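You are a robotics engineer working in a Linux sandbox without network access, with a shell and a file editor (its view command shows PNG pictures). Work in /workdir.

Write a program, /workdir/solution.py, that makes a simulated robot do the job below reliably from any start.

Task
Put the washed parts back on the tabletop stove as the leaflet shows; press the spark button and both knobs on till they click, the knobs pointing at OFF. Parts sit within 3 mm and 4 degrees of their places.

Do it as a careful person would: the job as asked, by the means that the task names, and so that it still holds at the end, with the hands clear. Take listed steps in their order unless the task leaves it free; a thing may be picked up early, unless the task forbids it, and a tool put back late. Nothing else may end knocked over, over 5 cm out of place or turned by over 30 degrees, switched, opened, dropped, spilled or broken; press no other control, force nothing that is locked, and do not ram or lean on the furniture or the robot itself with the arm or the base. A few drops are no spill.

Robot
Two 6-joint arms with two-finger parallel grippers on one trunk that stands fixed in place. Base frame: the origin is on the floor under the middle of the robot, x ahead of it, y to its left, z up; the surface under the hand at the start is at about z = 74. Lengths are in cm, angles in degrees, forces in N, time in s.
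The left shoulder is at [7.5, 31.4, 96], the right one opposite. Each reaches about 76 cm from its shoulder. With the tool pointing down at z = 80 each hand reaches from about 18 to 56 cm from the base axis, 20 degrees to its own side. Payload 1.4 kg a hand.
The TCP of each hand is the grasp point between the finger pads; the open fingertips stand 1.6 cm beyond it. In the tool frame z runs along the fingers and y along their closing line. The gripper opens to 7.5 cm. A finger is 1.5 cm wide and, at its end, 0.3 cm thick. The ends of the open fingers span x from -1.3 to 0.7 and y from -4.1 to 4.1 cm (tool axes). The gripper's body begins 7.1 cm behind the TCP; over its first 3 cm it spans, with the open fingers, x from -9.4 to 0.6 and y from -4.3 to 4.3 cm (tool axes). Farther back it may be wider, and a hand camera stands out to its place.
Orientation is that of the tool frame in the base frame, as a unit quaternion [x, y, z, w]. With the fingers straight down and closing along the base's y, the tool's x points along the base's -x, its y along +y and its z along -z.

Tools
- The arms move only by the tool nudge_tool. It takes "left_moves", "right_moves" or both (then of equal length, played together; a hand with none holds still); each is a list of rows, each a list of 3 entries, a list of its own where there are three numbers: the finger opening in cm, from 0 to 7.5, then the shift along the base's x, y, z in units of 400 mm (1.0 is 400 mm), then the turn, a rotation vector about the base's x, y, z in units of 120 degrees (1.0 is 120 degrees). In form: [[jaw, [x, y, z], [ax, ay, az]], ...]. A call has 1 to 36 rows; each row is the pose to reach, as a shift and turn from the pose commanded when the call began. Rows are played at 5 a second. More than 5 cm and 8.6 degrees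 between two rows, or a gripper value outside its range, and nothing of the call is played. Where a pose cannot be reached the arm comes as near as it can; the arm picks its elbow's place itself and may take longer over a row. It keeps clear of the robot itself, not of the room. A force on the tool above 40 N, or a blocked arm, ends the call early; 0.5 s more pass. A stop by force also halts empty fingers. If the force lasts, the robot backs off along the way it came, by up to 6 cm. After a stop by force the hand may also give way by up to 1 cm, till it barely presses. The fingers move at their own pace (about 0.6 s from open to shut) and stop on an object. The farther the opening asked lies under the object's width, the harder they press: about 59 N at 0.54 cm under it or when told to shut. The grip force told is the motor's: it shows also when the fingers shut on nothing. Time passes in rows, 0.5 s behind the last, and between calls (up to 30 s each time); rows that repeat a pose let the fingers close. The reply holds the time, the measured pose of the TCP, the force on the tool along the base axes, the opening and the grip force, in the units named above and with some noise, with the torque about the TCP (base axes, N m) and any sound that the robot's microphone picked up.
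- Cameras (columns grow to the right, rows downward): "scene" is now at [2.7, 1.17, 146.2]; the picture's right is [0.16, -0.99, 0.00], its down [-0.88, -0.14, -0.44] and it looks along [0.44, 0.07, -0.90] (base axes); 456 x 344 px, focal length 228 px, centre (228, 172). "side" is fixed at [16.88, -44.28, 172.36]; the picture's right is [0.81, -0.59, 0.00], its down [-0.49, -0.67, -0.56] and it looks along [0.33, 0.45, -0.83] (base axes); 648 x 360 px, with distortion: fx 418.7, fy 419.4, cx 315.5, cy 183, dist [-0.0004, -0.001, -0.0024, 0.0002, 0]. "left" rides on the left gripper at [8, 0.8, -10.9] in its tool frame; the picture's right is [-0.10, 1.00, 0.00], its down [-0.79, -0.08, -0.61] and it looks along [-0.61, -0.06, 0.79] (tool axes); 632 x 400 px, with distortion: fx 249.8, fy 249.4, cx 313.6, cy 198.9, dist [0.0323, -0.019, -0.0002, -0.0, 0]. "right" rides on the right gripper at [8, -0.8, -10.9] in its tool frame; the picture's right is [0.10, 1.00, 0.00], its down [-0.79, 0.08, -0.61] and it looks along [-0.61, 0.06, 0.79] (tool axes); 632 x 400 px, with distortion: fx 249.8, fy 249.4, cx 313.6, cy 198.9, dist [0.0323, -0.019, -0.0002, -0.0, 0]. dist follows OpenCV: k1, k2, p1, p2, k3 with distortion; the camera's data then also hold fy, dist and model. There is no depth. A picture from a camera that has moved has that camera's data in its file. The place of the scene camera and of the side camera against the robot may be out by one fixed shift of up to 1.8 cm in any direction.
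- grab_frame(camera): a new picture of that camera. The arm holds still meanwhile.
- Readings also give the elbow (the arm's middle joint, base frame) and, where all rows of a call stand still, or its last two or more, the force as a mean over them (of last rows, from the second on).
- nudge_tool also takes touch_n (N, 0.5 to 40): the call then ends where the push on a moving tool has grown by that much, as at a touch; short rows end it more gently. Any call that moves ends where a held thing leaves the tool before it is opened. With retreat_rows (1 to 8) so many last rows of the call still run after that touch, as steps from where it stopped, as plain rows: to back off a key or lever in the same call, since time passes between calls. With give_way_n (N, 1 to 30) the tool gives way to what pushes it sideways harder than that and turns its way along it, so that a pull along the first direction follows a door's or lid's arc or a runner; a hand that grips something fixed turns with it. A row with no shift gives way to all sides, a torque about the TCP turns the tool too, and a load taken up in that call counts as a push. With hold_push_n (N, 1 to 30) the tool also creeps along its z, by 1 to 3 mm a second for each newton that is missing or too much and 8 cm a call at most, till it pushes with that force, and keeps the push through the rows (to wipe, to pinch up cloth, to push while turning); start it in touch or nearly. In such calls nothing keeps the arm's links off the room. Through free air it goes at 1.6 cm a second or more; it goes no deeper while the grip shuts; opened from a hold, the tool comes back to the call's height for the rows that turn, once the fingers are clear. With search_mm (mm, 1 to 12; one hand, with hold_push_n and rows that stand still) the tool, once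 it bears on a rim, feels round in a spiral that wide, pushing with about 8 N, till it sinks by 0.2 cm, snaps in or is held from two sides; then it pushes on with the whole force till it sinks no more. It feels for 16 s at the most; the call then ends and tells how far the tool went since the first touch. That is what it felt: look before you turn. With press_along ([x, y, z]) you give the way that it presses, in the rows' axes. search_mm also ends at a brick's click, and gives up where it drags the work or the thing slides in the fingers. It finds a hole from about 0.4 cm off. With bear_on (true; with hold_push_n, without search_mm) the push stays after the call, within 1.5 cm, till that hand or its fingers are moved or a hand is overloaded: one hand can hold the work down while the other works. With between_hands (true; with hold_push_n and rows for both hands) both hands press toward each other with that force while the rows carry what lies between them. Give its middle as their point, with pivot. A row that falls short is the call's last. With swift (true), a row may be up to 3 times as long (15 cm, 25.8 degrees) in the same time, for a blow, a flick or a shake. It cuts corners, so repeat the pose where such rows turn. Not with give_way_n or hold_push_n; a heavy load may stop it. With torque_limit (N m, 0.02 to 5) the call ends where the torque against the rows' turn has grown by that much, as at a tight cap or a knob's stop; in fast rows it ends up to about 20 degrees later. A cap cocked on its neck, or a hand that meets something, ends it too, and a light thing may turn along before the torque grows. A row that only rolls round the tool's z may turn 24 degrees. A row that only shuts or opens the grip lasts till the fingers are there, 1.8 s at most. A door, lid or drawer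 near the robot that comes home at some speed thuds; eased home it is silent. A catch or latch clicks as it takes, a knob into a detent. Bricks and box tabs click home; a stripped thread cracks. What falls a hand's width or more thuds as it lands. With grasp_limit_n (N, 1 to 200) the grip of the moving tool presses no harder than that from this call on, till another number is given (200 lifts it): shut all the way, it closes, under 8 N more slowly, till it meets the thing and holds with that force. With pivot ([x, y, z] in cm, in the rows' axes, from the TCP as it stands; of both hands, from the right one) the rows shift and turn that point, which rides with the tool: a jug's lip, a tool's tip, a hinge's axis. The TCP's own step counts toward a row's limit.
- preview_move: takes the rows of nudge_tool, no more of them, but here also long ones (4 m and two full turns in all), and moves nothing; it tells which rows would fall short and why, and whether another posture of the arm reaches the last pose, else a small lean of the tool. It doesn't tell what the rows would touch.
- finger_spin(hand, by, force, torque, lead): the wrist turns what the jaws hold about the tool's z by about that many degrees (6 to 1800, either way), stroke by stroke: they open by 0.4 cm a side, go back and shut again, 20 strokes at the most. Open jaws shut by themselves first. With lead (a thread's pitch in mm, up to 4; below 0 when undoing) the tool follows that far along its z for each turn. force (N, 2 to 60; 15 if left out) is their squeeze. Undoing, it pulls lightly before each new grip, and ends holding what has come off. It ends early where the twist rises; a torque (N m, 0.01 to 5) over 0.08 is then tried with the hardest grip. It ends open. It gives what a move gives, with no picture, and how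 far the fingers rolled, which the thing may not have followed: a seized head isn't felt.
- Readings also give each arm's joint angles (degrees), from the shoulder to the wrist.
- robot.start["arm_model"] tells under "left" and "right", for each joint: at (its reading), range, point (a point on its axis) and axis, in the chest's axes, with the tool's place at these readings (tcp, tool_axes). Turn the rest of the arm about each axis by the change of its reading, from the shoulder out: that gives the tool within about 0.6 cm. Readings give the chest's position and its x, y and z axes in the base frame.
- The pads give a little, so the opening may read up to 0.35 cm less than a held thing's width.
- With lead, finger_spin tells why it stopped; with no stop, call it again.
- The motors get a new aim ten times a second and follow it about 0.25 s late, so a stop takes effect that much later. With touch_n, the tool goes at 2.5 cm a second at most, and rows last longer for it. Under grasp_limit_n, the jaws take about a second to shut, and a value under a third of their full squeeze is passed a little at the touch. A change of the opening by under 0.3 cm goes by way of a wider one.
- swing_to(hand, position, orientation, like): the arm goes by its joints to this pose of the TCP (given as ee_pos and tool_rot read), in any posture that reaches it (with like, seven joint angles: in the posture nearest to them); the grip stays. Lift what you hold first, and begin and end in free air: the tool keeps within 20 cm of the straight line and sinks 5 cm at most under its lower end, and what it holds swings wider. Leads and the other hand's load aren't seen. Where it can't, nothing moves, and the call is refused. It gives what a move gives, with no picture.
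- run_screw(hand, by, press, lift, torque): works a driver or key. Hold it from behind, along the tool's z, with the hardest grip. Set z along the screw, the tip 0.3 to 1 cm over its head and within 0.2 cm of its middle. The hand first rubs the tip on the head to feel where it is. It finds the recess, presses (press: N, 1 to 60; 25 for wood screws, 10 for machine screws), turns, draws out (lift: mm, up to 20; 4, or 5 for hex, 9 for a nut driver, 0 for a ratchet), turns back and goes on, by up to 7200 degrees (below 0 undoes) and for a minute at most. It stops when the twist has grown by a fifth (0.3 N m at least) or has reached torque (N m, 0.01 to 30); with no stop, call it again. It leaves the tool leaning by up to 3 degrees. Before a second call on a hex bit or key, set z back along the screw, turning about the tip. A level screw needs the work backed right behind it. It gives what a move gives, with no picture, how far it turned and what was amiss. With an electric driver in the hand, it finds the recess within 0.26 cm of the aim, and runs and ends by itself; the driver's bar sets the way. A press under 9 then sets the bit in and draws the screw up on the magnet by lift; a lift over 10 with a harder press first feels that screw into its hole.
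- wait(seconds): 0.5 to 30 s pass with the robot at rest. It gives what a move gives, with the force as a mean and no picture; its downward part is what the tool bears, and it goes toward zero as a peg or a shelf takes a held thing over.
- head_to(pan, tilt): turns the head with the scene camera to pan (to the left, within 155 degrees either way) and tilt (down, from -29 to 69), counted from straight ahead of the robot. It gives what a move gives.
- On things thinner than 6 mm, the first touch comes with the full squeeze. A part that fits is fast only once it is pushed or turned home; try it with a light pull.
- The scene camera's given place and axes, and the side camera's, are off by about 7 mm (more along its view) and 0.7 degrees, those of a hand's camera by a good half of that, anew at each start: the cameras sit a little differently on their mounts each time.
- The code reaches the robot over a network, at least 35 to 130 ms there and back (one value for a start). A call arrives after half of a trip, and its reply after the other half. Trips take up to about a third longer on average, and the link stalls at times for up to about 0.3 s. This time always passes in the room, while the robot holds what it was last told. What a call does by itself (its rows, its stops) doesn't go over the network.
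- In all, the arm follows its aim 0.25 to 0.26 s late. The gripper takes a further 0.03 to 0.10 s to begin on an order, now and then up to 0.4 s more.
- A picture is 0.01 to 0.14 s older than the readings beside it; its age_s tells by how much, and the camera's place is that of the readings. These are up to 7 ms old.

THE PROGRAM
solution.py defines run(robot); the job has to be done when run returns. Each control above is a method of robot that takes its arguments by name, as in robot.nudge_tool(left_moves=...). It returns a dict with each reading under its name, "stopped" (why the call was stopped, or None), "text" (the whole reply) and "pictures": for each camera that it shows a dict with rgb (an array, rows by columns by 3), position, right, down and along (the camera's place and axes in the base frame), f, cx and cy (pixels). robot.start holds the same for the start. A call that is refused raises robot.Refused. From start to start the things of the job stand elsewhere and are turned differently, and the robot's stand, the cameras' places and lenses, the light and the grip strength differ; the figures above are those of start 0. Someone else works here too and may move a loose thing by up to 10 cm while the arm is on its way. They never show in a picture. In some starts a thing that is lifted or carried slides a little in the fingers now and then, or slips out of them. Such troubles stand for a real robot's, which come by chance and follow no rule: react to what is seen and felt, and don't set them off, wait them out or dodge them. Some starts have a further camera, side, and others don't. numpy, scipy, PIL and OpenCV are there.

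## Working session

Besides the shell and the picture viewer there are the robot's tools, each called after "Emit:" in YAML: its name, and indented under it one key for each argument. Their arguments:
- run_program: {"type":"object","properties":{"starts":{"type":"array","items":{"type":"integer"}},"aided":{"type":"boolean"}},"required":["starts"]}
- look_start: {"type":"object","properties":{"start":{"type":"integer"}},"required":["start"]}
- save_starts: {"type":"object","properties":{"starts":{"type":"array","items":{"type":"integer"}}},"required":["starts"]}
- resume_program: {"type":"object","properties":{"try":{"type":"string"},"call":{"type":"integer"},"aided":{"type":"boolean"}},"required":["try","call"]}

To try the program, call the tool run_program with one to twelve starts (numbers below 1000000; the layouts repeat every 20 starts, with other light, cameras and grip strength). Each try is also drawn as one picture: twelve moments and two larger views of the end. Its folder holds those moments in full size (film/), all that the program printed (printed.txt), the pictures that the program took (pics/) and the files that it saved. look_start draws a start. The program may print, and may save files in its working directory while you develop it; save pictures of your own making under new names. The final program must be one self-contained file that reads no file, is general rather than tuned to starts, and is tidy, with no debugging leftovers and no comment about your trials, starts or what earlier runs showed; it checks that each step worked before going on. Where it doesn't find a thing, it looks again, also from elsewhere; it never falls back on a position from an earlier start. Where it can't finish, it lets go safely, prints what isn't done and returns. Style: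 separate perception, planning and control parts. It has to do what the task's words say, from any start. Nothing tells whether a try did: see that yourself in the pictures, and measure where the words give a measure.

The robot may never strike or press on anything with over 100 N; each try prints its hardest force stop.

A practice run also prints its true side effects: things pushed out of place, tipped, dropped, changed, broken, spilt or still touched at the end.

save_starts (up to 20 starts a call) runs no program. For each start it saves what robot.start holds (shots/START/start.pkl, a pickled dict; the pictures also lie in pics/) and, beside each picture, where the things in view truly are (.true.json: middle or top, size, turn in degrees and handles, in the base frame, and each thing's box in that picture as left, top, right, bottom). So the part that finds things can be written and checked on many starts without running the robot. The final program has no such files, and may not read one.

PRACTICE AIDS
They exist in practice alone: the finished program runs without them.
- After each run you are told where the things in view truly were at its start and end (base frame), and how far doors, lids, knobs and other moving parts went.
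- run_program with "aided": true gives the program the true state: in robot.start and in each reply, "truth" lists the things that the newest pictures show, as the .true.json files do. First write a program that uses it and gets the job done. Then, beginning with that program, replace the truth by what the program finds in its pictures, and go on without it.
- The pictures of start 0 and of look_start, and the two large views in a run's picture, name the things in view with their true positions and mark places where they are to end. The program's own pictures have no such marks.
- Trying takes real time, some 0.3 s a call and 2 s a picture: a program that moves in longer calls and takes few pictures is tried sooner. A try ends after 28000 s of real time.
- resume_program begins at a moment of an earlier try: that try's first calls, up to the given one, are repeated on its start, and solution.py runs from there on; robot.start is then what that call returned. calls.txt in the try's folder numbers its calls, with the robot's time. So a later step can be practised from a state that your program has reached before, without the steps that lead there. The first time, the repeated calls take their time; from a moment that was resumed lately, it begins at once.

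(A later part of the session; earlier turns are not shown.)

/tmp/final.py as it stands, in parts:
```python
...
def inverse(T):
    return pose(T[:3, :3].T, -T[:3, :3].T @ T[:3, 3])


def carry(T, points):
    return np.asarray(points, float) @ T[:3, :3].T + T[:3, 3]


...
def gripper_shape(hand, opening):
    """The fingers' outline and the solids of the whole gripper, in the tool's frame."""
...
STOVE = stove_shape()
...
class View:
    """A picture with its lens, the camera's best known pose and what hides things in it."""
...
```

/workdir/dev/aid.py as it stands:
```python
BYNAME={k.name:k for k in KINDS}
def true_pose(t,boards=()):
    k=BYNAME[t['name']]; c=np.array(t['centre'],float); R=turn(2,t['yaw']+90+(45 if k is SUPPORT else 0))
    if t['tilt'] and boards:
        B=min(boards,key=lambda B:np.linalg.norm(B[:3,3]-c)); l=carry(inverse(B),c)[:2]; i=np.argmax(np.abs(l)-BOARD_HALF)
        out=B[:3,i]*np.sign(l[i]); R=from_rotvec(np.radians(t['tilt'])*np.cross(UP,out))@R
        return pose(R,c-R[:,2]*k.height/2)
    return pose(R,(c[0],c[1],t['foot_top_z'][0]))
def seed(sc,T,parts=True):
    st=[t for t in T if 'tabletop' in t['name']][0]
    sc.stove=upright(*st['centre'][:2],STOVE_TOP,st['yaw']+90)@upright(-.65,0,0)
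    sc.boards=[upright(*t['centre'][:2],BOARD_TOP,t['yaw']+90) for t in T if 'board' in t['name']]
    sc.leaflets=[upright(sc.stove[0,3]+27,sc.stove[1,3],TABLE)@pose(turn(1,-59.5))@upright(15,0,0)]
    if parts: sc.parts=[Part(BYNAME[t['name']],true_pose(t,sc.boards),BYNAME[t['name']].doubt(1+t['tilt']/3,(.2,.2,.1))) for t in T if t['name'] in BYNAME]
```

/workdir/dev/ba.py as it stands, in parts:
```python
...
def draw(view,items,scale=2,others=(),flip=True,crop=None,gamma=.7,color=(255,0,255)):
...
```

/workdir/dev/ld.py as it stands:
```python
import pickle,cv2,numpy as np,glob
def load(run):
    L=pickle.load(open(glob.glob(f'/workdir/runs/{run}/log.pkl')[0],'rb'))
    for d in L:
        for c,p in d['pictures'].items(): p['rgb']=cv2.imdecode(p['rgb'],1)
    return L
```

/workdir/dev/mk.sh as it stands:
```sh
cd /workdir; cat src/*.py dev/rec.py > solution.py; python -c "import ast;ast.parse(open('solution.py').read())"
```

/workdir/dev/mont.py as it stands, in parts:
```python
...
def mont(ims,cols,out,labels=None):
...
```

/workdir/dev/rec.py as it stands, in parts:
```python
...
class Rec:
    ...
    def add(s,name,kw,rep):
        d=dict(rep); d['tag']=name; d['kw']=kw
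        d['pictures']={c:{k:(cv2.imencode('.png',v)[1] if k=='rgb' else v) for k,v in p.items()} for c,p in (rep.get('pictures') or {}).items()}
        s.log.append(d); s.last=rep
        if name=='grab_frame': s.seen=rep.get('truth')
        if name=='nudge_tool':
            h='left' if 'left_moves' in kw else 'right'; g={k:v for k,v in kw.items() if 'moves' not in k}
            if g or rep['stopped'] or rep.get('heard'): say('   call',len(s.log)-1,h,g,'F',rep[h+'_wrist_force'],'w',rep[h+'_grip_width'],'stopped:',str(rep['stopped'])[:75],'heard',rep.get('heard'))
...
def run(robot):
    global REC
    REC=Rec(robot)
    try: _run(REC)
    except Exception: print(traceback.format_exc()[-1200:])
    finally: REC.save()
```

Emit:
run_program:
  starts: [20,21,34,36]
  aided: true

```text
start 20: the program ran to its end; ended at 18 s after 11 calls; force stops 0; side effects: none; picture: runs/009_start20/film.png
truly, at the start (base frame, cm): tabletop stove middle [43.8, 12.5, 78.3], turned -90.0 degrees; drip pan middle [55.5, 53.6, 75.3], turned -92.0 degrees; pan support middle [36.3, 54.3, 77.3], turned -92.0 degrees; large burner head middle [59.0, 38.7, 75.7], turned -92.0 degrees; large flame ring middle [51.5, -36.5, 75.1], turned 146.0 degrees; large burner cap middle [41.0, 39.4, 75.3], turned -92.0 degrees; drip pan middle [65.2, -30.0, 75.2], turned -91.0 degrees; pan support middle [34.8, -32.9, 77.3], turned 81.0 degrees; small burner head middle [64.4, -13.6, 75.5], turned 126.0 degrees; small flame ring middle [50.0, 39.1, 75.2], turned -92.0 degrees; small burner cap middle [49.8, -26.1, 75.3], turned -145.0 degrees; stove knob middle [33.4, 36.7, 76.0], turned 76.0 degrees; stove knob middle [29.1, -17.6, 76.0], turned -71.0 degrees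; spark button middle [49.2, -19.7, 75.6], turned -35.0 degrees; green draining board middle [46.1, -22.2, 74.3], turned -90.0 degrees; teal draining board middle [45.9, 48.2, 74.3], turned -92.0 degrees
truly, at the end (base frame, cm): tabletop stove middle [43.8, 12.5, 78.3], turned -90.0 degrees; drip pan middle [55.5, 53.6, 75.3], turned -92.0 degrees; pan support middle [36.3, 54.3, 77.3], turned -92.0 degrees; large burner head middle [59.0, 38.7, 75.7], turned -92.0 degrees; large flame ring middle [51.5, -36.5, 75.1], turned 146.0 degrees; large burner cap middle [41.0, 39.4, 75.3], turned -92.0 degrees; drip pan middle [65.2, -30.0, 75.2], turned -91.0 degrees; pan support middle [34.8, -32.9, 77.3], turned 81.0 degrees; small burner head middle [64.4, -13.6, 75.5], turned 126.0 degrees; small flame ring middle [50.0, 39.1, 75.2], turned -92.0 degrees; small burner cap middle [49.8, -26.1, 75.3], turned -145.0 degrees; stove knob middle [33.4, 36.7, 76.0], turned 76.0 degrees; stove knob middle [29.1, -17.6, 76.0], turned -71.0 degrees; spark button middle [49.2, -19.7, 75.6], turned -35.0 degrees; teal draining board middle [45.9, 48.2, 74.3], turned -92.0 degrees; green draining board middle [46.1, -22.2, 74.3], turned -90.0 degrees
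[12] le "solution.py", line 2051, in run
    try: _run(REC)
         ~~~~^^^^^
  File "solution.py", line 1974, in run
    job.survey()
    ~~~~~~~~~~^^
  File "solution.py", line 1892, in survey
    self.persist(self.lookout.get_bearings, hand)
    ~~~~~~~~~~~~^^^^^^^^^^^^^^^^^^^^^^^^^^^^^^^^^
  File "solution.py", line 1899, in persist
    step(*arguments)
    ~~~~^^^^^^^^^^^^
  File "solution.py", line 1677, in get_bearings
    cameras.append(self.look_from(hand, tool, KINDS, calibrate=True).camera)
                   ~~~~~~~~~~~~~~^^^^^^^^^^^^^^^^^^^^^^^^^^^^^^^^^^^
  File "solution.py", line 1682, in look_from
    view = self.driver.look(hand, calibrate)
  File "solution.py", line 1625, in look
    hand.sees_stove = hand.locate(view, self.scene)
                      ~~~~~~~~~~~^^^^^^^^^^^^^^^^^^
  File "solution.py", line 2009, in g
    try: st.send(r)
         ~~~~~~~^^^
  File "solution.py", line 2024, in _loc
    say('   pic %d t%.0f %s loc %.2f/%d'%(len(REC.log)-1,REC.last['t'],hand.name[0],f.support,f.seen),fmt(displacement(hand.tool,t)),'' if r else 'DISAGREE' if f.seen>300 else 'no stove')
                                                         ~~~~~~~~^^^^^
KeyError: 't'

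start 21: the program ran to its end; ended at 17 s after 11 calls; force stops 0; side effects: none; picture: runs/009_start21/film.png
truly, at the start (base frame, cm): tabletop stove middle [40.6, 18.0, 78.3], turned -90.0 degrees; drip pan middle [51.4, 57.8, 75.3], turned -91.0 degrees; pan support middle [32.1, 58.0, 77.3], turned -91.0 degrees; large burner head middle [55.3, 43.1, 75.7], turned -91.0 degrees; large flame ring middle [67.5, -12.3, 74.6], turned 30.0 degrees; large burner cap middle [37.3, 43.3, 75.3], turned -91.0 degrees; drip pan middle [54.6, -30.7, 75.3], turned -31.0 degrees; pan support middle [30.4, -31.3, 77.3], turned -16.0 degrees; small burner head middle [52.9, -11.0, 75.7], turned -109.0 degrees; small flame ring middle [46.3, 43.2, 75.2], turned -91.0 degrees; small burner cap middle [41.6, -10.6, 75.3], turned 179.0 degrees; stove knob middle [29.0, 41.9, 76.0], turned 24.0 degrees; stove knob middle [30.4, -7.0, 76.0], turned -152.0 degrees; spark button middle [32.5, -12.5, 75.6], turned -170.0 degrees; green draining board middle [39.8, -17.3, 74.3], turned -88.0 degrees; teal draining board middle [41.9, 52.2, 74.3], turned -91.0 degrees
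truly, at the end (base frame, cm): tabletop stove middle [40.6, 18.0, 78.3], turned -90.0 degrees; drip pan middle [51.4, 57.8, 75.3], turned -91.0 degrees; pan support middle [32.1, 58.0, 77.3], turned -91.0 degrees; large burner head middle [55.3, 43.1, 75.7], turned -91.0 degrees; large flame ring middle [67.5, -12.3, 74.6], turned 30.0 degrees; large burner cap middle [37.3, 43.3, 75.3], turned -91.0 degrees; drip pan middle [54.6, -30.7, 75.3], turned -31.0 degrees; pan support middle [30.4, -31.3, 77.3], turned -16.0 degrees; small burner head middle [52.9, -11.0, 75.7], turned -109.0 degrees; small flame ring middle [46.3, 43.2, 75.2], turned -91.0 degrees; small burner cap middle [41.6, -10.6, 75.3], turned 179.0 degrees; stove knob middle [29.0, 41.9, 76.0], turned 24.0 degrees; stove knob middle [30.4, -7.0, 76.0], turned -152.0 degrees; spark button middle [32.5, -12.5, 75.6], turned -170.0 degrees; teal draining board middle [41.9, 52.2, 74.3], turned -91.0 degrees; green draining board middle [39.8, -17.3, 74.3], turned -88.0 degrees
[12] le "solution.py", line 2051, in run
    try: _run(REC)
         ~~~~^^^^^
  File "solution.py", line 1974, in run
    job.survey()
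    ~~~~~~~~~~^^
  File "solution.py", line 1892, in survey
    self.persist(self.lookout.get_bearings, hand)
    ~~~~~~~~~~~~^^^^^^^^^^^^^^^^^^^^^^^^^^^^^^^^^
  File "solution.py", line 1899, in persist
    step(*arguments)
    ~~~~^^^^^^^^^^^^
  File "solution.py", line 1677, in get_bearings
    cameras.append(self.look_from(hand, tool, KINDS, calibrate=True).camera)
                   ~~~~~~~~~~~~~~^^^^^^^^^^^^^^^^^^^^^^^^^^^^^^^^^^^
  File "solution.py", line 1682, in look_from
    view = self.driver.look(hand, calibrate)
  File "solution.py", line 1625, in look
    hand.sees_stove = hand.locate(view, self.scene)
                      ~~~~~~~~~~~^^^^^^^^^^^^^^^^^^
  File "solution.py", line 2009, in g
    try: st.send(r)
         ~~~~~~~^^^
  File "solution.py", line 2024, in _loc
    say('   pic %d t%.0f %s loc %.2f/%d'%(len(REC.log)-1,REC.last['t'],hand.name[0],f.support,f.seen),fmt(displacement(hand.tool,t)),'' if r else 'DISAGREE' if f.seen>300 else 'no stove')
                                                         ~~~~~~~~^^^^^
KeyError: 't'

start 34: the program ran to its end; ended at 18 s after 11 calls; force stops 0; side effects: none; picture: runs/009_start34/film.png
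truly, at the start (base frame, cm): tabletop stove middle [45.7, 8.0, 78.3], turned -90.0 degrees; drip pan middle [55.6, 48.9, 75.3], turned -90.0 degrees; pan support middle [36.3, 48.9, 77.3], turned -90.0 degrees; large burner head middle [59.6, 34.2, 75.7], turned -90.0 degrees; large flame ring middle [50.8, -16.8, 75.2], turned -18.0 degrees; large burner cap middle [41.6, 34.2, 75.3], turned -90.0 degrees; drip pan middle [58.5, -34.4, 75.3], turned -13.0 degrees; pan support middle [34.7, -36.6, 77.3], turned 16.0 degrees; small burner head middle [64.9, -18.4, 75.5], turned -46.0 degrees; small flame ring middle [50.6, 34.2, 75.2], turned -90.0 degrees; small burner cap middle [41.6, -18.2, 75.3], turned -90.0 degrees; stove knob middle [28.9, 36.0, 76.0], turned 167.0 degrees; stove knob middle [34.4, -16.7, 76.0], turned 18.0 degrees; spark button middle [46.1, -25.4, 75.6], turned -90.0 degrees; green draining board middle [46.1, -27.2, 74.3], turned -90.0 degrees; teal draining board middle [46.1, 43.2, 74.3], turned -90.0 degrees
truly, at the end (base frame, cm): tabletop stove middle [45.7, 8.0, 78.3], turned -90.0 degrees; drip pan middle [55.6, 48.9, 75.3], turned -90.0 degrees; pan support middle [36.3, 48.9, 77.3], turned -90.0 degrees; large burner head middle [59.6, 34.2, 75.7], turned -90.0 degrees; large flame ring middle [50.8, -16.8, 75.2], turned -18.0 degrees; large burner cap middle [41.6, 34.2, 75.3], turned -90.0 degrees; drip pan middle [58.5, -34.4, 75.3], turned -13.0 degrees; pan support middle [34.7, -36.6, 77.3], turned 16.0 degrees; small burner head middle [64.9, -18.4, 75.5], turned -46.0 degrees; small flame ring middle [50.6, 34.2, 75.2], turned -90.0 degrees; small burner cap middle [41.6, -18.2, 75.3], turned -90.0 degrees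; stove knob middle [28.9, 36.0, 76.0], turned 167.0 degrees; stove knob middle [34.4, -16.7, 76.0], turned 18.0 degrees; spark button middle [46.1, -25.4, 75.6], turned -90.0 degrees; teal draining board middle [46.1, 43.2, 74.3], turned -90.0 degrees; green draining board middle [46.1, -27.2, 74.3], turned -90.0 degrees
[12] le "solution.py", line 2051, in run
    try: _run(REC)
         ~~~~^^^^^
  File "solution.py", line 1974, in run
    job.survey()
    ~~~~~~~~~~^^
  File "solution.py", line 1892, in survey
    self.persist(self.lookout.get_bearings, hand)
    ~~~~~~~~~~~~^^^^^^^^^^^^^^^^^^^^^^^^^^^^^^^^^
  File "solution.py", line 1899, in persist
    step(*arguments)
    ~~~~^^^^^^^^^^^^
  File "solution.py", line 1677, in get_bearings
    cameras.append(self.look_from(hand, tool, KINDS, calibrate=True).camera)
                   ~~~~~~~~~~~~~~^^^^^^^^^^^^^^^^^^^^^^^^^^^^^^^^^^^
  File "solution.py", line 1682, in look_from
    view = self.driver.look(hand, calibrate)
  File "solution.py", line 1625, in look
    hand.sees_stove = hand.locate(view, self.scene)
                      ~~~~~~~~~~~^^^^^^^^^^^^^^^^^^
  File "solution.py", line 2009, in g
    try: st.send(r)
         ~~~~~~~^^^
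  File "solution.py", line 2024, in _loc
    say('   pic %d t%.0f %s loc %.2f/%d'%(len(REC.log)-1,REC.last['t'],hand.name[0],f.support,f.seen),fmt(displacement(hand.tool,t)),'' if r else 'DISAGREE' if f.seen>300 else 'no stove')
                                                         ~~~~~~~~^^^^^
KeyError: 't'

start 36: the program ran to its end; ended at 18 s after 11 calls; force stops 0; side effects: none; picture: runs/009_start36/film.png
truly, at the start (base frame, cm): tabletop stove middle [50.6, 8.0, 78.3], turned -90.0 degrees; drip pan middle [60.6, 48.9, 75.3], turned -90.0 degrees; pan support middle [41.3, 48.9, 77.3], turned -90.0 degrees; large burner head middle [64.6, 34.2, 75.7], turned -90.0 degrees; large flame ring middle [73.9, -16.8, 74.6], turned 160.0 degrees; large burner cap middle [46.6, 34.2, 75.3], turned -90.0 degrees; drip pan middle [58.6, -39.6, 75.3], turned 11.0 degrees; pan support middle [40.6, -37.3, 77.3], turned -178.0 degrees; small burner head middle [64.6, -18.2, 75.7], turned -90.0 degrees; small flame ring middle [55.6, 34.2, 75.2], turned -90.0 degrees; small burner cap middle [57.8, -18.6, 75.3], turned 132.0 degrees; stove knob middle [37.6, 34.2, 76.0], turned -90.0 degrees; stove knob middle [33.4, -9.9, 75.4], turned -15.0 degrees; spark button middle [51.3, -20.1, 75.6], turned 1.0 degrees; green draining board middle [51.1, -27.2, 74.3], turned -90.0 degrees; teal draining board middle [51.1, 43.2, 74.3], turned -90.0 degrees
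truly, at the end (base frame, cm): tabletop stove middle [50.6, 8.0, 78.3], turned -90.0 degrees; drip pan middle [60.6, 48.9, 75.3], turned -90.0 degrees; pan support middle [41.3, 48.9, 77.3], turned -90.0 degrees; large burner head middle [64.6, 34.2, 75.7], turned -90.0 degrees; large flame ring middle [73.9, -16.8, 74.6], turned 160.0 degrees; large burner cap middle [46.6, 34.2, 75.3], turned -90.0 degrees; drip pan middle [58.6, -39.6, 75.3], turned 11.0 degrees; pan support middle [40.6, -37.3, 77.3], turned -178.0 degrees; small burner head middle [64.6, -18.2, 75.7], turned -90.0 degrees; small flame ring middle [55.6, 34.2, 75.2], turned -90.0 degrees; small burner cap middle [57.8, -18.6, 75.3], turned 132.0 degrees; stove knob middle [37.6, 34.2, 76.0], turned -90.0 degrees; stove knob middle [33.4, -9.9, 75.4], turned -15.0 degrees; spark button middle [51.3, -20.1, 75.6], turned 1.0 degrees; teal draining board middle [51.1, 43.2, 74.3], turned -90.0 degrees; green draining board middle [51.1, -27.2, 74.3], turned -90.0 degrees
[12] le "solution.py", line 2051, in run
    try: _run(REC)
         ~~~~^^^^^
  File "solution.py", line 1974, in run
    job.survey()
    ~~~~~~~~~~^^
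  File "solution.py", line 1892, in survey
    self.persist(self.lookout.get_bearings, hand)
    ~~~~~~~~~~~~^^^^^^^^^^^^^^^^^^^^^^^^^^^^^^^^^
  File "solution.py", line 1899, in persist
    step(*arguments)
    ~~~~^^^^^^^^^^^^
  File "solution.py", line 1677, in get_bearings
    cameras.append(self.look_from(hand, tool, KINDS, calibrate=True).camera)
                   ~~~~~~~~~~~~~~^^^^^^^^^^^^^^^^^^^^^^^^^^^^^^^^^^^
  File "solution.py", line 1682, in look_from
    view = self.driver.look(hand, calibrate)
  File "solution.py", line 1625, in look
    hand.sees_stove = hand.locate(view, self.scene)
                      ~~~~~~~~~~~^^^^^^^^^^^^^^^^^^
  File "solution.py", line 2009, in g
    try: st.send(r)
         ~~~~~~~^^^
  File "solution.py", line 2024, in _loc
    say('   pic %d t%.0f %s loc %.2f/%d'%(len(REC.log)-1,REC.last['t'],hand.name[0],f.support,f.seen),fmt(displacement(hand.tool,t)),'' if r else 'DISAGREE' if f.seen>300 else 'no stove')
                                                         ~~~~~~~~^^^^^
KeyError: 't'
```

```bash
cd /workdir && sed -i "s/REC.last\['t'\]/REC.t/; s/s.log.append(d); s.last=rep/s.log.append(d); s.last=rep; s.t=rep.get('t',getattr(s,'t',0))/; s/format_exc()\[-1200:\]/format_exc()[-500:]/" dev/rec.py && sh dev/mk.sh && rm -rf runs/009_*
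```

```text
(no output)
```

Emit:
run_program:
  starts: [21,34]
  aided: true

```text
start 21: the program ran to its end; ended at 349 s after 154 calls; force stops 0; side effects: stove head small is still touched; picture: runs/010_start21/film.png
truly, at the start (base frame, cm): tabletop stove middle [40.6, 18.0, 78.3], turned -90.0 degrees; drip pan middle [51.4, 57.8, 75.3], turned -91.0 degrees; pan support middle [32.1, 58.0, 77.3], turned -91.0 degrees; large burner head middle [55.3, 43.1, 75.7], turned -91.0 degrees; large flame ring middle [67.5, -12.3, 74.6], turned 30.0 degrees; large burner cap middle [37.3, 43.3, 75.3], turned -91.0 degrees; drip pan middle [54.6, -30.7, 75.3], turned -31.0 degrees; pan support middle [30.4, -31.3, 77.3], turned -16.0 degrees; small burner head middle [52.9, -11.0, 75.7], turned -109.0 degrees; small flame ring middle [46.3, 43.2, 75.2], turned -91.0 degrees; small burner cap middle [41.6, -10.6, 75.3], turned 179.0 degrees; stove knob middle [29.0, 41.9, 76.0], turned 24.0 degrees; stove knob middle [30.4, -7.0, 76.0], turned -152.0 degrees; spark button middle [32.5, -12.5, 75.6], turned -170.0 degrees; green draining board middle [39.8, -17.3, 74.3], turned -88.0 degrees; teal draining board middle [41.9, 52.2, 74.3], turned -91.0 degrees
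truly, at the end (base frame, cm): tabletop stove middle [40.6, 18.0, 78.3], turned -90.0 degrees; drip pan middle [43.9, 27.6, 81.3], turned -95.0 degrees; pan support middle [32.1, 58.0, 77.3], turned -91.0 degrees; large burner head middle [43.9, 27.6, 82.5], turned -112.0 degrees; large flame ring middle [67.5, -12.3, 74.6], turned 30.0 degrees; large burner cap middle [37.3, 43.3, 75.3], turned -91.0 degrees; drip pan middle [44.0, 8.4, 81.3], turned -31.0 degrees; pan support middle [30.4, -31.3, 77.3], turned -16.0 degrees; small burner head middle [32.5, 3.4, 87.9], turned -78.0 degrees; small flame ring middle [46.3, 43.2, 75.2], turned -91.0 degrees; small burner cap middle [41.6, -10.6, 75.3], turned 179.0 degrees; stove knob middle [29.0, 41.9, 76.0], turned 24.0 degrees; stove knob middle [30.4, -7.0, 76.0], turned -152.0 degrees; spark button middle [32.5, -12.5, 75.6], turned -170.0 degrees; green draining board middle [39.8, -17.3, 74.3], turned -88.0 degrees; teal draining board middle [41.9, 52.2, 74.3], turned -91.0 degrees
[83] the large burner head is not where it was; trying again
[118] the small burner head is not seen in the fingers; trying again
[121] the small burner head is not seen in the fingers; trying again
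[124] the small burner head is not seen in the fingers; trying again
[127] the small burner head is not seen in the fingers; trying again
[130] the small burner head is not seen in the fingers; trying again
[133] the small burner head is not seen in the fingers; trying again
[136] the small burner head is not seen in the fingers; trying again
[139] the small burner head is not seen in the fingers; trying again
[142] the small burner head is not seen in the fingers; trying again
[145] the small burner head is not seen in the fingers; trying again
[148] the small burner head is not seen in the fingers; trying again
[151] the small burner head is not seen in the fingers; trying again
[154] the small burner head is not seen in the fingers; trying again
[155] Not done: right small burner head, left large flame ring, right small flame ring, left large burner cap, right small burner cap, left pan support, right pan support, left stove knob, right stove knob, spark button.

start 34: the program ran to its end; ended at 616 s after 295 calls; force stops 0; side effects: stove cap small is still touched; picture: runs/010_start34/film.png
truly, at the start (base frame, cm): tabletop stove middle [45.7, 8.0, 78.3], turned -90.0 degrees; drip pan middle [55.6, 48.9, 75.3], turned -90.0 degrees; pan support middle [36.3, 48.9, 77.3], turned -90.0 degrees; large burner head middle [59.6, 34.2, 75.7], turned -90.0 degrees; large flame ring middle [50.8, -16.8, 75.2], turned -18.0 degrees; large burner cap middle [41.6, 34.2, 75.3], turned -90.0 degrees; drip pan middle [58.5, -34.4, 75.3], turned -13.0 degrees; pan support middle [34.7, -36.6, 77.3], turned 16.0 degrees; small burner head middle [64.9, -18.4, 75.5], turned -46.0 degrees; small flame ring middle [50.6, 34.2, 75.2],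 turned -90.0 degrees; small burner cap middle [41.6, -18.2, 75.3], turned -90.0 degrees; stove knob middle [28.9, 36.0, 76.0], turned 167.0 degrees; stove knob middle [34.4, -16.7, 76.0], turned 18.0 degrees; spark button middle [46.1, -25.4, 75.6], turned -90.0 degrees; green draining board middle [46.1, -27.2, 74.3], turned -90.0 degrees; teal draining board middle [46.1, 43.2, 74.3], turned -90.0 degrees
truly, at the end (base frame, cm): tabletop stove middle [45.6, 8.0, 78.3], turned -90.0 degrees; drip pan middle [49.0, 17.4, 81.3], turned -168.0 degrees; pan support middle [36.3, 48.9, 77.3], turned -90.0 degrees; large burner head middle [48.9, 17.5, 82.5], turned -110.0 degrees; large flame ring middle [49.0, 17.5, 83.6], turned 112.0 degrees; large burner cap middle [49.0, 17.5, 84.4], turned -162.0 degrees; drip pan middle [49.1, -1.5, 81.3], turned 32.0 degrees; pan support middle [34.7, -36.6, 77.3], turned 16.0 degrees; small burner head middle [48.9, -1.5, 82.5], turned -27.0 degrees; small flame ring middle [48.9, -1.4, 83.7], turned -130.0 degrees; small burner cap middle [48.2, -2.2, 93.6], turned -80.0 degrees; stove knob middle [28.9, 36.0, 76.0], turned 167.0 degrees; stove knob middle [34.4, -16.7, 76.0], turned 18.0 degrees; spark button middle [46.1, -25.4, 75.6], turned -90.0 degrees; green draining board middle [46.1, -27.2, 74.3], turned -90.0 degrees; teal draining board middle [46.1, 43.2, 74.3], turned -90.0 degrees
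[106] the fingers did not get round the small burner head; trying again
[139] the right small burner head does not go home; trying again
[158] the right small burner head does not go home; trying again
[249] the fingers did not shut on the large burner cap; trying again
[283] the small burner cap is not seen in the fingers; trying again
[284] the right arm has no free way; trying again
[285] the right arm has no free way; trying again
[286] the right arm has no free way; trying again
[287] the right arm has no free way; trying again
[288] the right arm has no free way; trying again
[289] the right arm has no free way; trying again
[290] the right arm has no free way; trying again
[291] the right arm has no free way; trying again
[292] the right arm has no free way; trying again
[293] the right arm has no free way; trying again
[294] the right arm has no free way; trying again
[295] the right arm has no free way; trying again
[296] Not done: right small burner cap, left pan support, right pan support, left stove knob, right stove knob, spark button.
```

```bash
cd /workdir; grep -n -v "admit\|calib" runs/010_start21/dev.txt | sed -n '/large burner head left/,$p' | head -75 | cut -c1-175
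```

```text
90:== left large burner head left cost 0.3 lean 10 from [54.3 43.9 74.6] direct
91:   pic 82 t212 l loc 0.90/244 [ 0.0  0.0  0.0 | 0.01  0.01 -0.00] 
92:     trk rner head 0.29,0.28/567 [ 0.0  0.0  0.0 | 0.00  0.00  0.00] at 54.34 43.89 74.63 l0.2 y0.0 TRUE [52.9, 46.3] y-93.0 t0 z74.6 NOT THERE
93:   LOSE large burner head [54.3 43.9 74.6] 11
95:!!!! the large burner head is not where it was; trying again
96:== left large burner head left cost 0.1 lean 5 from [52.2 46.8 74.6] direct
97:   pic 85 t219 l loc 0.75/261 [ 0.1  0.0 -0.0 |-0.04 -0.01 -0.03] 
98:     trk rner head 0.90,0.90/618 [-0.2  0.2 -0.0 |-1.58  2.13 -0.04] at 50.57 48.96 74.51 l0.6 y0.0 TRUE [51.5, 48.2] y-92.0 t0 z74.6 
99:   pic 87 t222 l loc 0.98/32 [ 0.0  0.0  0.0 | 0.00  0.00  0.00] no stove
100:     trk rner head 0.91,0.91/627 [ 0.3 -0.2  0.0 | 0.02 -0.05  0.08] at 50.59 48.91 74.59 l0.3 y-0.0 TRUE [51.5, 48.2] y-92.0 t0 z74.6 
101:   call 88 left {'touch_n': 10} F [1.0, 0.2, -0.6] w 7.45 stopped: None heard None
102:   pic 89 t224 l loc 0.97/16 [ 0.0  0.0  0.0 | 0.00  0.00  0.00] no stove
103:     trk rner head 0.88,0.88/675 [ 0.3 -0.1 -0.0 |-0.02  0.02  0.04] at 50.57 48.93 74.63 l0.2 y-0.0 TRUE [51.5, 48.2] y-92.0 t0 z74.6 
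104:   jaws 0.0 -> 5.43
105:   pic 92 t229 l loc 0.98/32 [ 0.0  0.0  0.0 | 0.00  0.00  0.00] no stove
106:     trk rner head 0.93,0.93/614 [-0.1 -0.2  0.0 |-0.11  0.01 -0.06] at 50.58 48.95 76.79 l0.3 y10.0 TRUE [51.5, 48.2] y-92.0 t0 z76.7 
107:   pic 94 t233 l loc 0.85/2697 [ 0.1  0.1 -0.1 |-0.05 -0.08  0.01] 
108:     trk rner head 0.91,0.90/614 [ 0.1 -0.1 -0.0 | 0.00  0.00  0.00] at 43.18 28.06 86.83 l0.1 y-9.6 TRUE [44.0, 27.4] y-112.0 t0 z86.8 
109:   pic 96 t236 l loc 0.84/2687 [-0.0  0.0  0.0 |-0.00 -0.01  0.02] 
110:     trk rner head 0.88,0.87/614 [-0.0 -0.0 -0.0 | 0.00 -0.00 -0.00] at 43.19 28.06 83.51 l0.3 y-9.6 TRUE [44.0, 27.4] y-112.0 t0 z83.5 
111:   call 99 left {'touch_n': 8} F [1.1, -0.8, -0.9] w 5.43 stopped: None heard None
112:   pic 100 t241 l loc 0.83/2532 [-0.0  0.0  0.1 |-0.00  0.03 -0.03] 
113:     trk rner head 0.81,0.82/618 [-0.4  0.3  0.0 |-0.05 -0.01  0.04] at 43.10 28.17 81.43 l0.5 y-9.5 TRUE [43.9, 27.6] y-112.0 t0 z81.4 
114:     misfit 0.04 0.02 0.5
115:     misfit 0.04 0.02 0.5
116:   jaws 7.3999999999999995 -> 7.43
117:   pic 103 t246 l loc 0.80/3007 [ 0.0 -0.0 -0.0 |-0.00  0.02  0.01] 
118:     trk rner head 0.82,0.83/572 [-0.7  0.3 -0.0 |-0.00  0.00 -0.08] at 43.14 28.16 81.33 l0.8 y-9.4 TRUE [43.9, 27.6] y-112.0 t0 z81.4 
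119:     misfit 0.00 -0.08 0.8
120:== right small burner head right cost 1.1 lean 20 from [ 52.5 -10.3  74.4] direct
121:   pic 107 t258 r loc 0.81/611 [ 0.3  0.1 -0.2 | 0.15  0.11 -0.01] 
122:     trk rner head 0.88,0.88/438 [ 0.8 -2.3  0.0 | 0.03  0.08  0.15] at 52.52 -10.20 74.58 l2.2 y-0.0 TRUE [52.9, -11.0] y-109.0 t0 z74.6 
123:   pic 109 t261 r loc 0.80/426 [-0.0  0.0 -0.0 |-0.03 -0.04 -0.00] 
124:     trk rner head 0.82,0.82/428 [ 0.1 -0.3 -0.0 | 0.01  0.04  0.02] at 52.53 -10.16 74.60 l2.5 y-0.0 TRUE [52.9, -11.0] y-109.0 t0 z74.6 
125:   call 110 right {'touch_n': 10} F [-0.1, -0.4, 1.1] w 6.14 stopped: None heard None
126:   pic 111 t264 r loc 0.87/338 [-0.0 -0.0 -0.0 |-0.02 -0.02  0.05] 
127:     trk rner head 0.78,0.78/411 [-0.0 -0.1 -0.0 | 0.02 -0.04  0.00] at 52.56 -10.20 74.60 l2.7 y-0.0 TRUE [52.9, -11.0] y-109.0 t0 z74.6 
128:   jaws 0.0 -> 4.15
129:   pic 115 t270 r loc 0.81/401 [-0.1  0.0  0.0 |-0.09 -0.06 -0.05] 
130:     trk rner head 0.82,0.82/367 [-0.2 -0.5  0.0 | 0.10  0.09 -0.05] at 52.51 -10.17 76.71 l2.8 y20.0 TRUE [52.8, -10.9] y-109.0 t0 z76.7 
131:   pic 117 t274 r loc 0.85/2450 [ 0.1 -0.1  0.0 |-0.10  0.08 -0.04] 
132:     trk rner head 0.82,0.82/365 [ 0.0  0.0  0.0 | 0.00  0.00  0.00] at 43.40 9.33 87.01 l0.3 y50.7 TRUE [43.9, 8.5] y-79.0 t3 z87.0 NOT THERE
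133:     trk rner head 0.82,0.82/365 [ 0.0  0.0  0.0 | 0.00  0.00  0.00] at 43.40 9.33 87.01 l0.3 y50.7 TRUE [43.9, 8.5] y-79.0 t3 z87.0 NOT THERE
134:!!!! the small burner head is not seen in the fingers; trying again
135:   pic 120 t280 r loc 0.86/2447 [-0.1  0.1  0.0 | 0.01 -0.03 -0.10] 
136:     trk rner head 0.82,0.82/367 [ 0.0  0.0  0.0 | 0.00  0.00  0.00] at 43.25 9.10 86.65 l0.4 y50.8 TRUE [43.8, 8.3] y-79.0 t4 z86.6 NOT THERE
137:     trk rner head 0.82,0.82/365 [ 0.0  0.0  0.0 | 0.00  0.00  0.00] at 43.25 9.10 86.65 l0.4 y50.8 TRUE [43.8, 8.3] y-79.0 t4 z86.6 NOT THERE
138:!!!! the small burner head is not seen in the fingers; trying again
139:   pic 123 t285 r loc 0.80/1202 [ 0.0 -0.1 -0.1 | 0.16 -0.02  0.12] 
140:     trk rner head 0.80,0.79/365 [ 0.0  0.0  0.0 | 0.00  0.00  0.00] at 32.10 3.87 82.71 l0.2 y51.0 TRUE [32.6, 3.1] y-78.0 t3 z82.7 NOT THERE
141:     trk rner head 0.80,0.79/368 [ 0.0  0.0  0.0 | 0.00  0.00  0.00] at 32.10 3.87 82.71 l0.2 y51.0 TRUE [32.6, 3.1] y-78.0 t3 z82.7 NOT THERE
142:!!!! the small burner head is not seen in the fingers; trying again
143:   pic 126 t290 r loc 0.82/1209 [ 0.0 -0.1 -0.1 | 0.06 -0.02  0.02] 
144:     trk rner head 0.80,0.78/366 [ 0.0  0.0  0.0 | 0.00  0.00  0.00] at 31.98 3.91 82.76 l0.2 y51.1 TRUE [32.4, 3.2] y-78.0 t3 z82.7 NOT THERE
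145:     trk rner head 0.78,0.78/367 [ 0.0  0.0  0.0 | 0.00  0.00  0.00] at 31.98 3.91 82.76 l0.2 y51.1 TRUE [32.4, 3.2] y-78.0 t3 z82.7 NOT THERE
146:!!!! the small burner head is not seen in the fingers; trying again
147:   pic 129 t296 r loc 0.80/1182 [-0.0 -0.0 -0.0 | 0.03 -0.03 -0.02] 
148:     trk rner head 0.80,0.79/366 [ 0.0  0.0  0.0 | 0.00  0.00  0.00] at 31.81 4.08 82.82 l0.1 y51.3 TRUE [32.3, 3.3] y-78.0 t3 z82.8 NOT THERE
149:     trk rner head 0.79,0.79/366 [ 0.0  0.0  0.0 | 0.00  0.00  0.00] at 31.81 4.08 82.82 l0.1 y51.3 TRUE [32.3, 3.3] y-78.0 t3 z82.8 NOT THERE
150:!!!! the small burner head is not seen in the fingers; trying again
151:   pic 132 t303 r loc 0.80/1207 [-0.0 -0.0  0.0 |-0.00  0.03  0.02] 
152:     trk rner head 0.79,0.79/366 [ 0.0  0.0  0.0 | 0.00  0.00  0.00] at 31.81 4.24 82.92 l0.1 y51.3 TRUE [32.3, 3.5] y-78.0 t3 z82.9 NOT THERE
153:     trk rner head 0.80,0.79/366 [ 0.0  0.0  0.0 | 0.00  0.00  0.00] at 31.81 4.24 82.92 l0.1 y51.3 TRUE [32.3, 3.5] y-78.0 t3 z82.9 NOT THERE
154:!!!! the small burner head is not seen in the fingers; trying again
155:   pic 135 t309 r loc 0.83/1236 [-0.0 -0.0  0.0 |-0.03  0.04 -0.00] 
156:     trk rner head 0.77,0.77/365 [ 0.0  0.0  0.0 | 0.00  0.00  0.00] at 32.02 3.93 82.96 l0.2 y51.2 TRUE [32.5, 3.2] y-78.0 t3 z82.9 NOT THERE
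157:     trk rner head 0.77,0.77/365 [ 0.0  0.0  0.0 | 0.00  0.00  0.00] at 32.02 3.93 82.96 l0.2 y51.2 TRUE [32.5, 3.2] y-78.0 t3 z82.9 NOT THERE
158:!!!! the small burner head is not seen in the fingers; trying again
159:   pic 138 t316 r loc 0.81/1226 [ 0.0 -0.0 -0.0 | 0.04  0.03  0.02] 
160:     trk rner head 0.78,0.79/366 [ 0.0  0.0  0.0 | 0.00  0.00  0.00] at 32.08 3.99 82.81 l0.2 y51.2 TRUE [32.5, 3.2] y-78.0 t3 z82.7 NOT THERE
161:     trk rner head 0.79,0.79/366 [ 0.0  0.0  0.0 | 0.00  0.00  0.00] at 32.08 3.99 82.81 l0.2 y51.2 TRUE [32.5, 3.2] y-78.0 t3 z82.7 NOT THERE
162:!!!! the small burner head is not seen in the fingers; trying again
163:   pic 141 t321 r loc 0.78/1187 [-0.0  0.0 -0.1 | 0.07 -0.05 -0.01] 
164:     trk rner head 0.79,0.79/365 [ 0.0  0.0  0.0 | 0.00  0.00  0.00] at 31.90 3.96 82.82 l0.3 y51.2 TRUE [32.4, 3.2] y-78.0 t3 z82.8 NOT THERE
165:     trk rner head 0.79,0.79/367 [ 0.0  0.0  0.0 | 0.00  0.00  0.00] at 31.90 3.96 82.82 l0.3 y51.2 TRUE [32.4, 3.2] y-78.0 t3 z82.8 NOT THERE
```

```bash
cd /workdir && grep -v "admit\|calib" runs/010_start34/dev.txt | sed -n '/== right small burner head/,/== left large flame/p' | head -70| cut -c1-175
```

```text
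== right small burner head right cost 3.3 lean 28 from [ 64.9 -18.7  74.3] direct
   pic 101 t264 r loc 0.95/24 [ 0.0  0.0  0.0 | 0.00  0.00  0.00] no stove
     trk rner head 0.72,0.72/407 [ 1.8  0.7 -0.0 |-0.10  0.27 -0.13] at 64.77 -18.46 74.15 l7.8 y0.1 TRUE [64.9, -18.4] y-46.0 t11 z73.8 
   pic 103 t268 r loc 0.98/8 [ 0.0  0.0  0.0 | 0.00  0.00  0.00] no stove
     trk rner head 0.70,0.69/394 [ 0.1  0.2  0.0 | 0.04 -0.07 -0.07] at 64.82 -18.53 74.09 l8.0 y0.1 TRUE [64.9, -18.4] y-46.0 t11 z73.8 
   call 104 right {'touch_n': 10} F [-2.3, -0.4, 0.5] w 6.07 stopped: None heard None
   pic 105 t271 r loc 0.00/0 [ 0.0  0.0  0.0 | 0.00  0.00  0.00] no stove
     trk rner head 0.68,0.77/393 [-1.3  5.3 -0.0 |-0.45 -0.20  0.26] at 64.37 -18.73 74.35 l13.2 y-0.0 TRUE [64.9, -18.4] y-46.0 t11 z73.8 
!!!! the fingers did not get round the small burner head; trying again
== right small burner head right cost 4.0 lean 27 from [ 64.4 -18.7  74.4] direct
   pic 108 t275 r loc 0.95/32 [ 0.0  0.0  0.0 | 0.00  0.00  0.00] no stove
     trk rner head 0.68,0.73/381 [ 0.2 -0.6  0.0 | 0.17  0.08 -0.10] at 64.54 -18.65 74.25 l12.6 y0.0 TRUE [64.9, -18.4] y-46.0 t11 z73.8 
   pic 110 t278 r loc 0.97/16 [ 0.0  0.0  0.0 | 0.00  0.00  0.00] no stove
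     trk rner head 0.65,0.66/380 [-0.1  0.2 -0.0 |-0.08  0.03  0.01] at 64.46 -18.62 74.26 l12.8 y-0.0 TRUE [64.9, -18.4] y-46.0 t11 z73.8 
   call 111 right {'touch_n': 10} F [-3.8, -0.4, 0.7] w 6.07 stopped: None heard None
   pic 112 t282 r loc 0.00/0 [ 0.0  0.0  0.0 | 0.00  0.00  0.00] no stove
     trk rner head 0.79,0.78/380 [-0.0  0.2 -0.0 |-0.06  0.00  0.03] at 64.40 -18.62 74.30 l12.9 y-0.0 TRUE [64.9, -18.4] y-46.0 t11 z73.8 
   jaws 0.0 -> 4.18
   pic 115 t286 r loc 0.97/16 [ 0.0  0.0  0.0 | 0.00  0.00  0.00] no stove
     trk rner head 0.72,0.72/329 [-0.3 -4.3  0.0 | 0.34 -0.08 -0.13] at 64.62 -18.73 76.42 l8.9 y10.0 TRUE [64.8, -18.5] y-47.0 t11 z75.9 
   pic 117 t291 r loc 0.78/2537 [-0.0 -0.2  0.0 | 0.04  0.14  0.07] 
     trk rner head 0.75,0.75/332 [ 0.3 -0.1  0.0 |-0.12 -0.02  0.04] at 48.73 -1.67 86.91 l0.1 y29.4 TRUE [48.7, -1.6] y-26.0 t3 z86.8 
   pic 119 t294 r loc 0.74/2542 [ 0.1 -0.1 -0.0 | 0.06 -0.03  0.03] 
     trk rner head 0.74,0.73/330 [-0.1  0.1  0.0 | 0.05  0.03  0.00] at 48.85 -1.80 83.38 l0.0 y29.2 TRUE [48.7, -1.8] y-27.0 t2 z83.3 
   call 122 right {'touch_n': 8} F [-1.6, -0.9, -0.4] w 4.18 stopped: None heard None
   pic 123 t299 r loc 0.75/2271 [ 0.1 -0.1 -0.1 | 0.07 -0.09  0.03] 
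     trk rner head 0.75,0.73/328 [-0.1  0.1 -0.0 | 0.09  0.03 -0.04] at 49.26 -1.55 81.48 l0.6 y29.6 TRUE [49.0, -1.6] y-26.0 t2 z81.5 
     misfit 0.40 0.07 0.6
     misfit 0.40 0.07 0.6
   pic 125 t303 r loc 0.74/2453 [-0.0  0.0 -0.0 | 0.01 -0.07 -0.06] 
     trk rner head 0.75,0.75/328 [ 0.1 -0.2  0.0 | 0.01  0.01 -0.01] at 48.71 -1.79 82.90 l0.2 y29.6 TRUE [48.5, -1.8] y-26.0 t3 z82.8 
   pic 127 t306 r loc 0.74/2510 [ 0.0 -0.0  0.1 |-0.01  0.08  0.05] 
     trk rner head 0.75,0.75/328 [ 0.2 -0.1 -0.0 | 0.02  0.01  0.00] at 48.81 -1.60 83.32 l0.3 y29.8 TRUE [48.6, -1.6] y-26.0 t3 z83.3 
   call 129 right {'touch_n': 8} F [0.5, 0.7, 0.0] w 4.18 stopped: None heard None
   pic 130 t312 r loc 0.75/2319 [ 0.0 -0.0 -0.0 | 0.01 -0.01 -0.00] 
     trk rner head 0.74,0.72/326 [-0.2  0.1 -0.0 | 0.04  0.03 -0.02] at 49.29 -1.46 81.65 l0.8 y29.6 TRUE [49.0, -1.5] y-26.0 t2 z81.6 
     misfit 0.46 0.24 0.8
     misfit 0.46 0.24 0.8
   pic 132 t315 r loc 0.74/2448 [-0.0  0.0 -0.0 |-0.00 -0.01 -0.04] 
     trk rner head 0.74,0.74/327 [-0.0 -0.1  0.0 |-0.01 -0.02 -0.00] at 48.70 -1.86 82.93 l0.4 y29.6 TRUE [48.4, -1.9] y-26.0 t3 z82.9 
   pic 134 t318 r loc 0.74/2460 [-0.0  0.0  0.0 |-0.02  0.02  0.01] 
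     trk rner head 0.74,0.75/328 [-0.0 -0.0  0.0 | 0.00 -0.00  0.00] at 48.70 -1.82 83.12 l0.3 y29.6 TRUE [48.4, -1.9] y-26.0 t3 z83.1 
   call 137 right {'touch_n': 8} F [0.9, 0.9, 0.6] w 4.18 stopped: None heard None
   pic 138 t325 r loc 0.75/2344 [ 0.0 -0.0 -0.0 | 0.05 -0.01  0.04] 
     trk rner head 0.73,0.72/327 [-0.3  0.1 -0.0 | 0.04  0.02 -0.02] at 49.32 -1.46 81.63 l0.9 y29.5 TRUE [49.0, -1.5] y-26.0 t2 z81.7 
     misfit 0.49 0.22 0.9
     misfit 0.49 0.22 0.9
!!!! the right small burner head does not go home; trying again
   pic 141 t329 r loc 0.77/2535 [-0.0  0.0 -0.0 |-0.02 -0.04  0.04] 
     trk rner head 0.74,0.76/329 [-0.0  0.4  0.0 |-0.16 -0.09  0.04] at 48.62 -1.89 86.79 l0.6 y29.5 TRUE [48.5, -1.9] y-26.0 t3 z86.7 
   pic 143 t333 r loc 0.75/2514 [-0.0  0.0  0.0 |-0.01 -0.04 -0.08] 
     trk rner head 0.74,0.74/327 [-0.1 -0.1 -0.0 | 0.05  0.02  0.00] at 48.83 -1.80 83.35 l0.3 y29.5 TRUE [48.6, -1.8] y-26.0 t3 z83.3 
   call 145 right {'touch_n': 8} F [1.3, -0.1, -0.1] w 4.18 stopped: None heard None
   pic 146 t338 r loc 0.77/2330 [ 0.0 -0.1 -0.0 | 0.06  0.04  0.07] 
     trk rner head 0.73,0.72/330 [-0.2  0.1 -0.0 | 0.06  0.03 -0.03] at 49.27 -1.50 81.53 l0.7 y29.6 TRUE [49.0, -1.6] y-26.0 t2 z81.6 
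     misfit 0.43 0.12 0.7
     misfit 0.43 0.12 0.7
   pic 148 t341 r loc 0.74/2453 [-0.0 -0.0 -0.0 |-0.03 -0.05 -0.05] 
     trk rner head 0.72,0.76/328 [ 0.0 -0.1  0.0 | 0.00 -0.00 -0.01] at 48.72 -1.85 82.98 l0.2 y29.6 TRUE [48.4, -1.9] y-26.0 t2 z83.0 
   call 150 right {'touch_n': 8} F [0.8, 0.8, -0.2] w 4.18 stopped: None heard None
   pic 151 t346 r loc 0.76/2355 [ 0.0 -0.0  0.0 | 0.04  0.01  0.05] 
     trk rner head 0.70,0.71/329 [-0.2  0.2 -0.0 | 0.05  0.02 -0.02] at 49.32 -1.48 81.77 l1.1 y29.6 TRUE [49.0, -1.6] y-26.0 t2 z81.8 
     misfit 0.49 0.36 1.1
     misfit 0.49 0.36 1.1
     misfit 0.49 0.36 1.1
   pic 153 t350 r loc 0.75/2433 [ 0.0 -0.0 -0.0 |-0.00  0.01  0.03] 
     trk rner head 0.72,0.76/330 [-0.0 -0.2  0.0 |-0.01 -0.01 -0.00] at 48.64 -1.83 83.03 l0.3 y29.6 TRUE [48.3, -1.9] y-26.0 t3 z83.0 
   call 156 right {'touch_n': 8} F [1.6, 1.2, -0.6] w 4.18 stopped: None heard None
   pic 157 t356 r loc 0.77/2341 [-0.0 -0.0 -0.0 | 0.03 -0.00  0.00] 
     trk rner head 0.70,0.73/329 [-0.1  0.1 -0.0 | 0.03  0.01 -0.00] at 49.33 -1.45 81.67 l1.3 y29.5 TRUE [49.0, -1.5] y-26.0 t2 z81.7 
```

```bash
cd /workdir && cat > dev/sf.py <<'EOF'
"""show fits: run k k k ..."""
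exec(open('/workdir/dev/ba.py').read()); exec(open('/workdir/dev/aid.py').read())
def view_of(d):
    n=d['note']; v=View(d['pictures'][n['hand']]); v.camera=n['camera']; v.screens=[(gripper_shape(n['hand'],n['width']),inverse(n['mount']))]; return v
if __name__=='__main__':
    ims=[];lab=[];LL={}; S=int(os.environ.get('S',400))
    for a in sys.argv[1:]:
        if '_' in a: L=load(a); continue
        d=L[int(a)]; v=view_of(d); n=d['note']
        if not n['fits'] or os.environ.get('FULL'):
            ims.append(draw(v,[(STOVE,n['stove'])]+[(BYNAME[a].shape,T) for a,T,_ in n['things']],1)); lab.append(a); continue
        f=n['fits'][-1]; K=BYNAME[f[0]]; T=f[4]; dist=carry(inverse(v.camera),T[:3,3])[2]; r=max(K.radius*1.5,3)*250/dist
        ims.append(cv2.resize(draw(v,[(K.shape,T)],S/2/r,crop=(carry(T,[0,0,K.height/2]),r),gamma=.85),(S,S))); lab.append('%s %.2f'%(a,f[5]))
    mont(ims,min(len(ims),1300//ims[0].shape[1]),'v/a.png',lab)
EOF
python dev/sf.py 010_start21 107 115 117 010_start34 101 115 123
```

```text
(no output)
```

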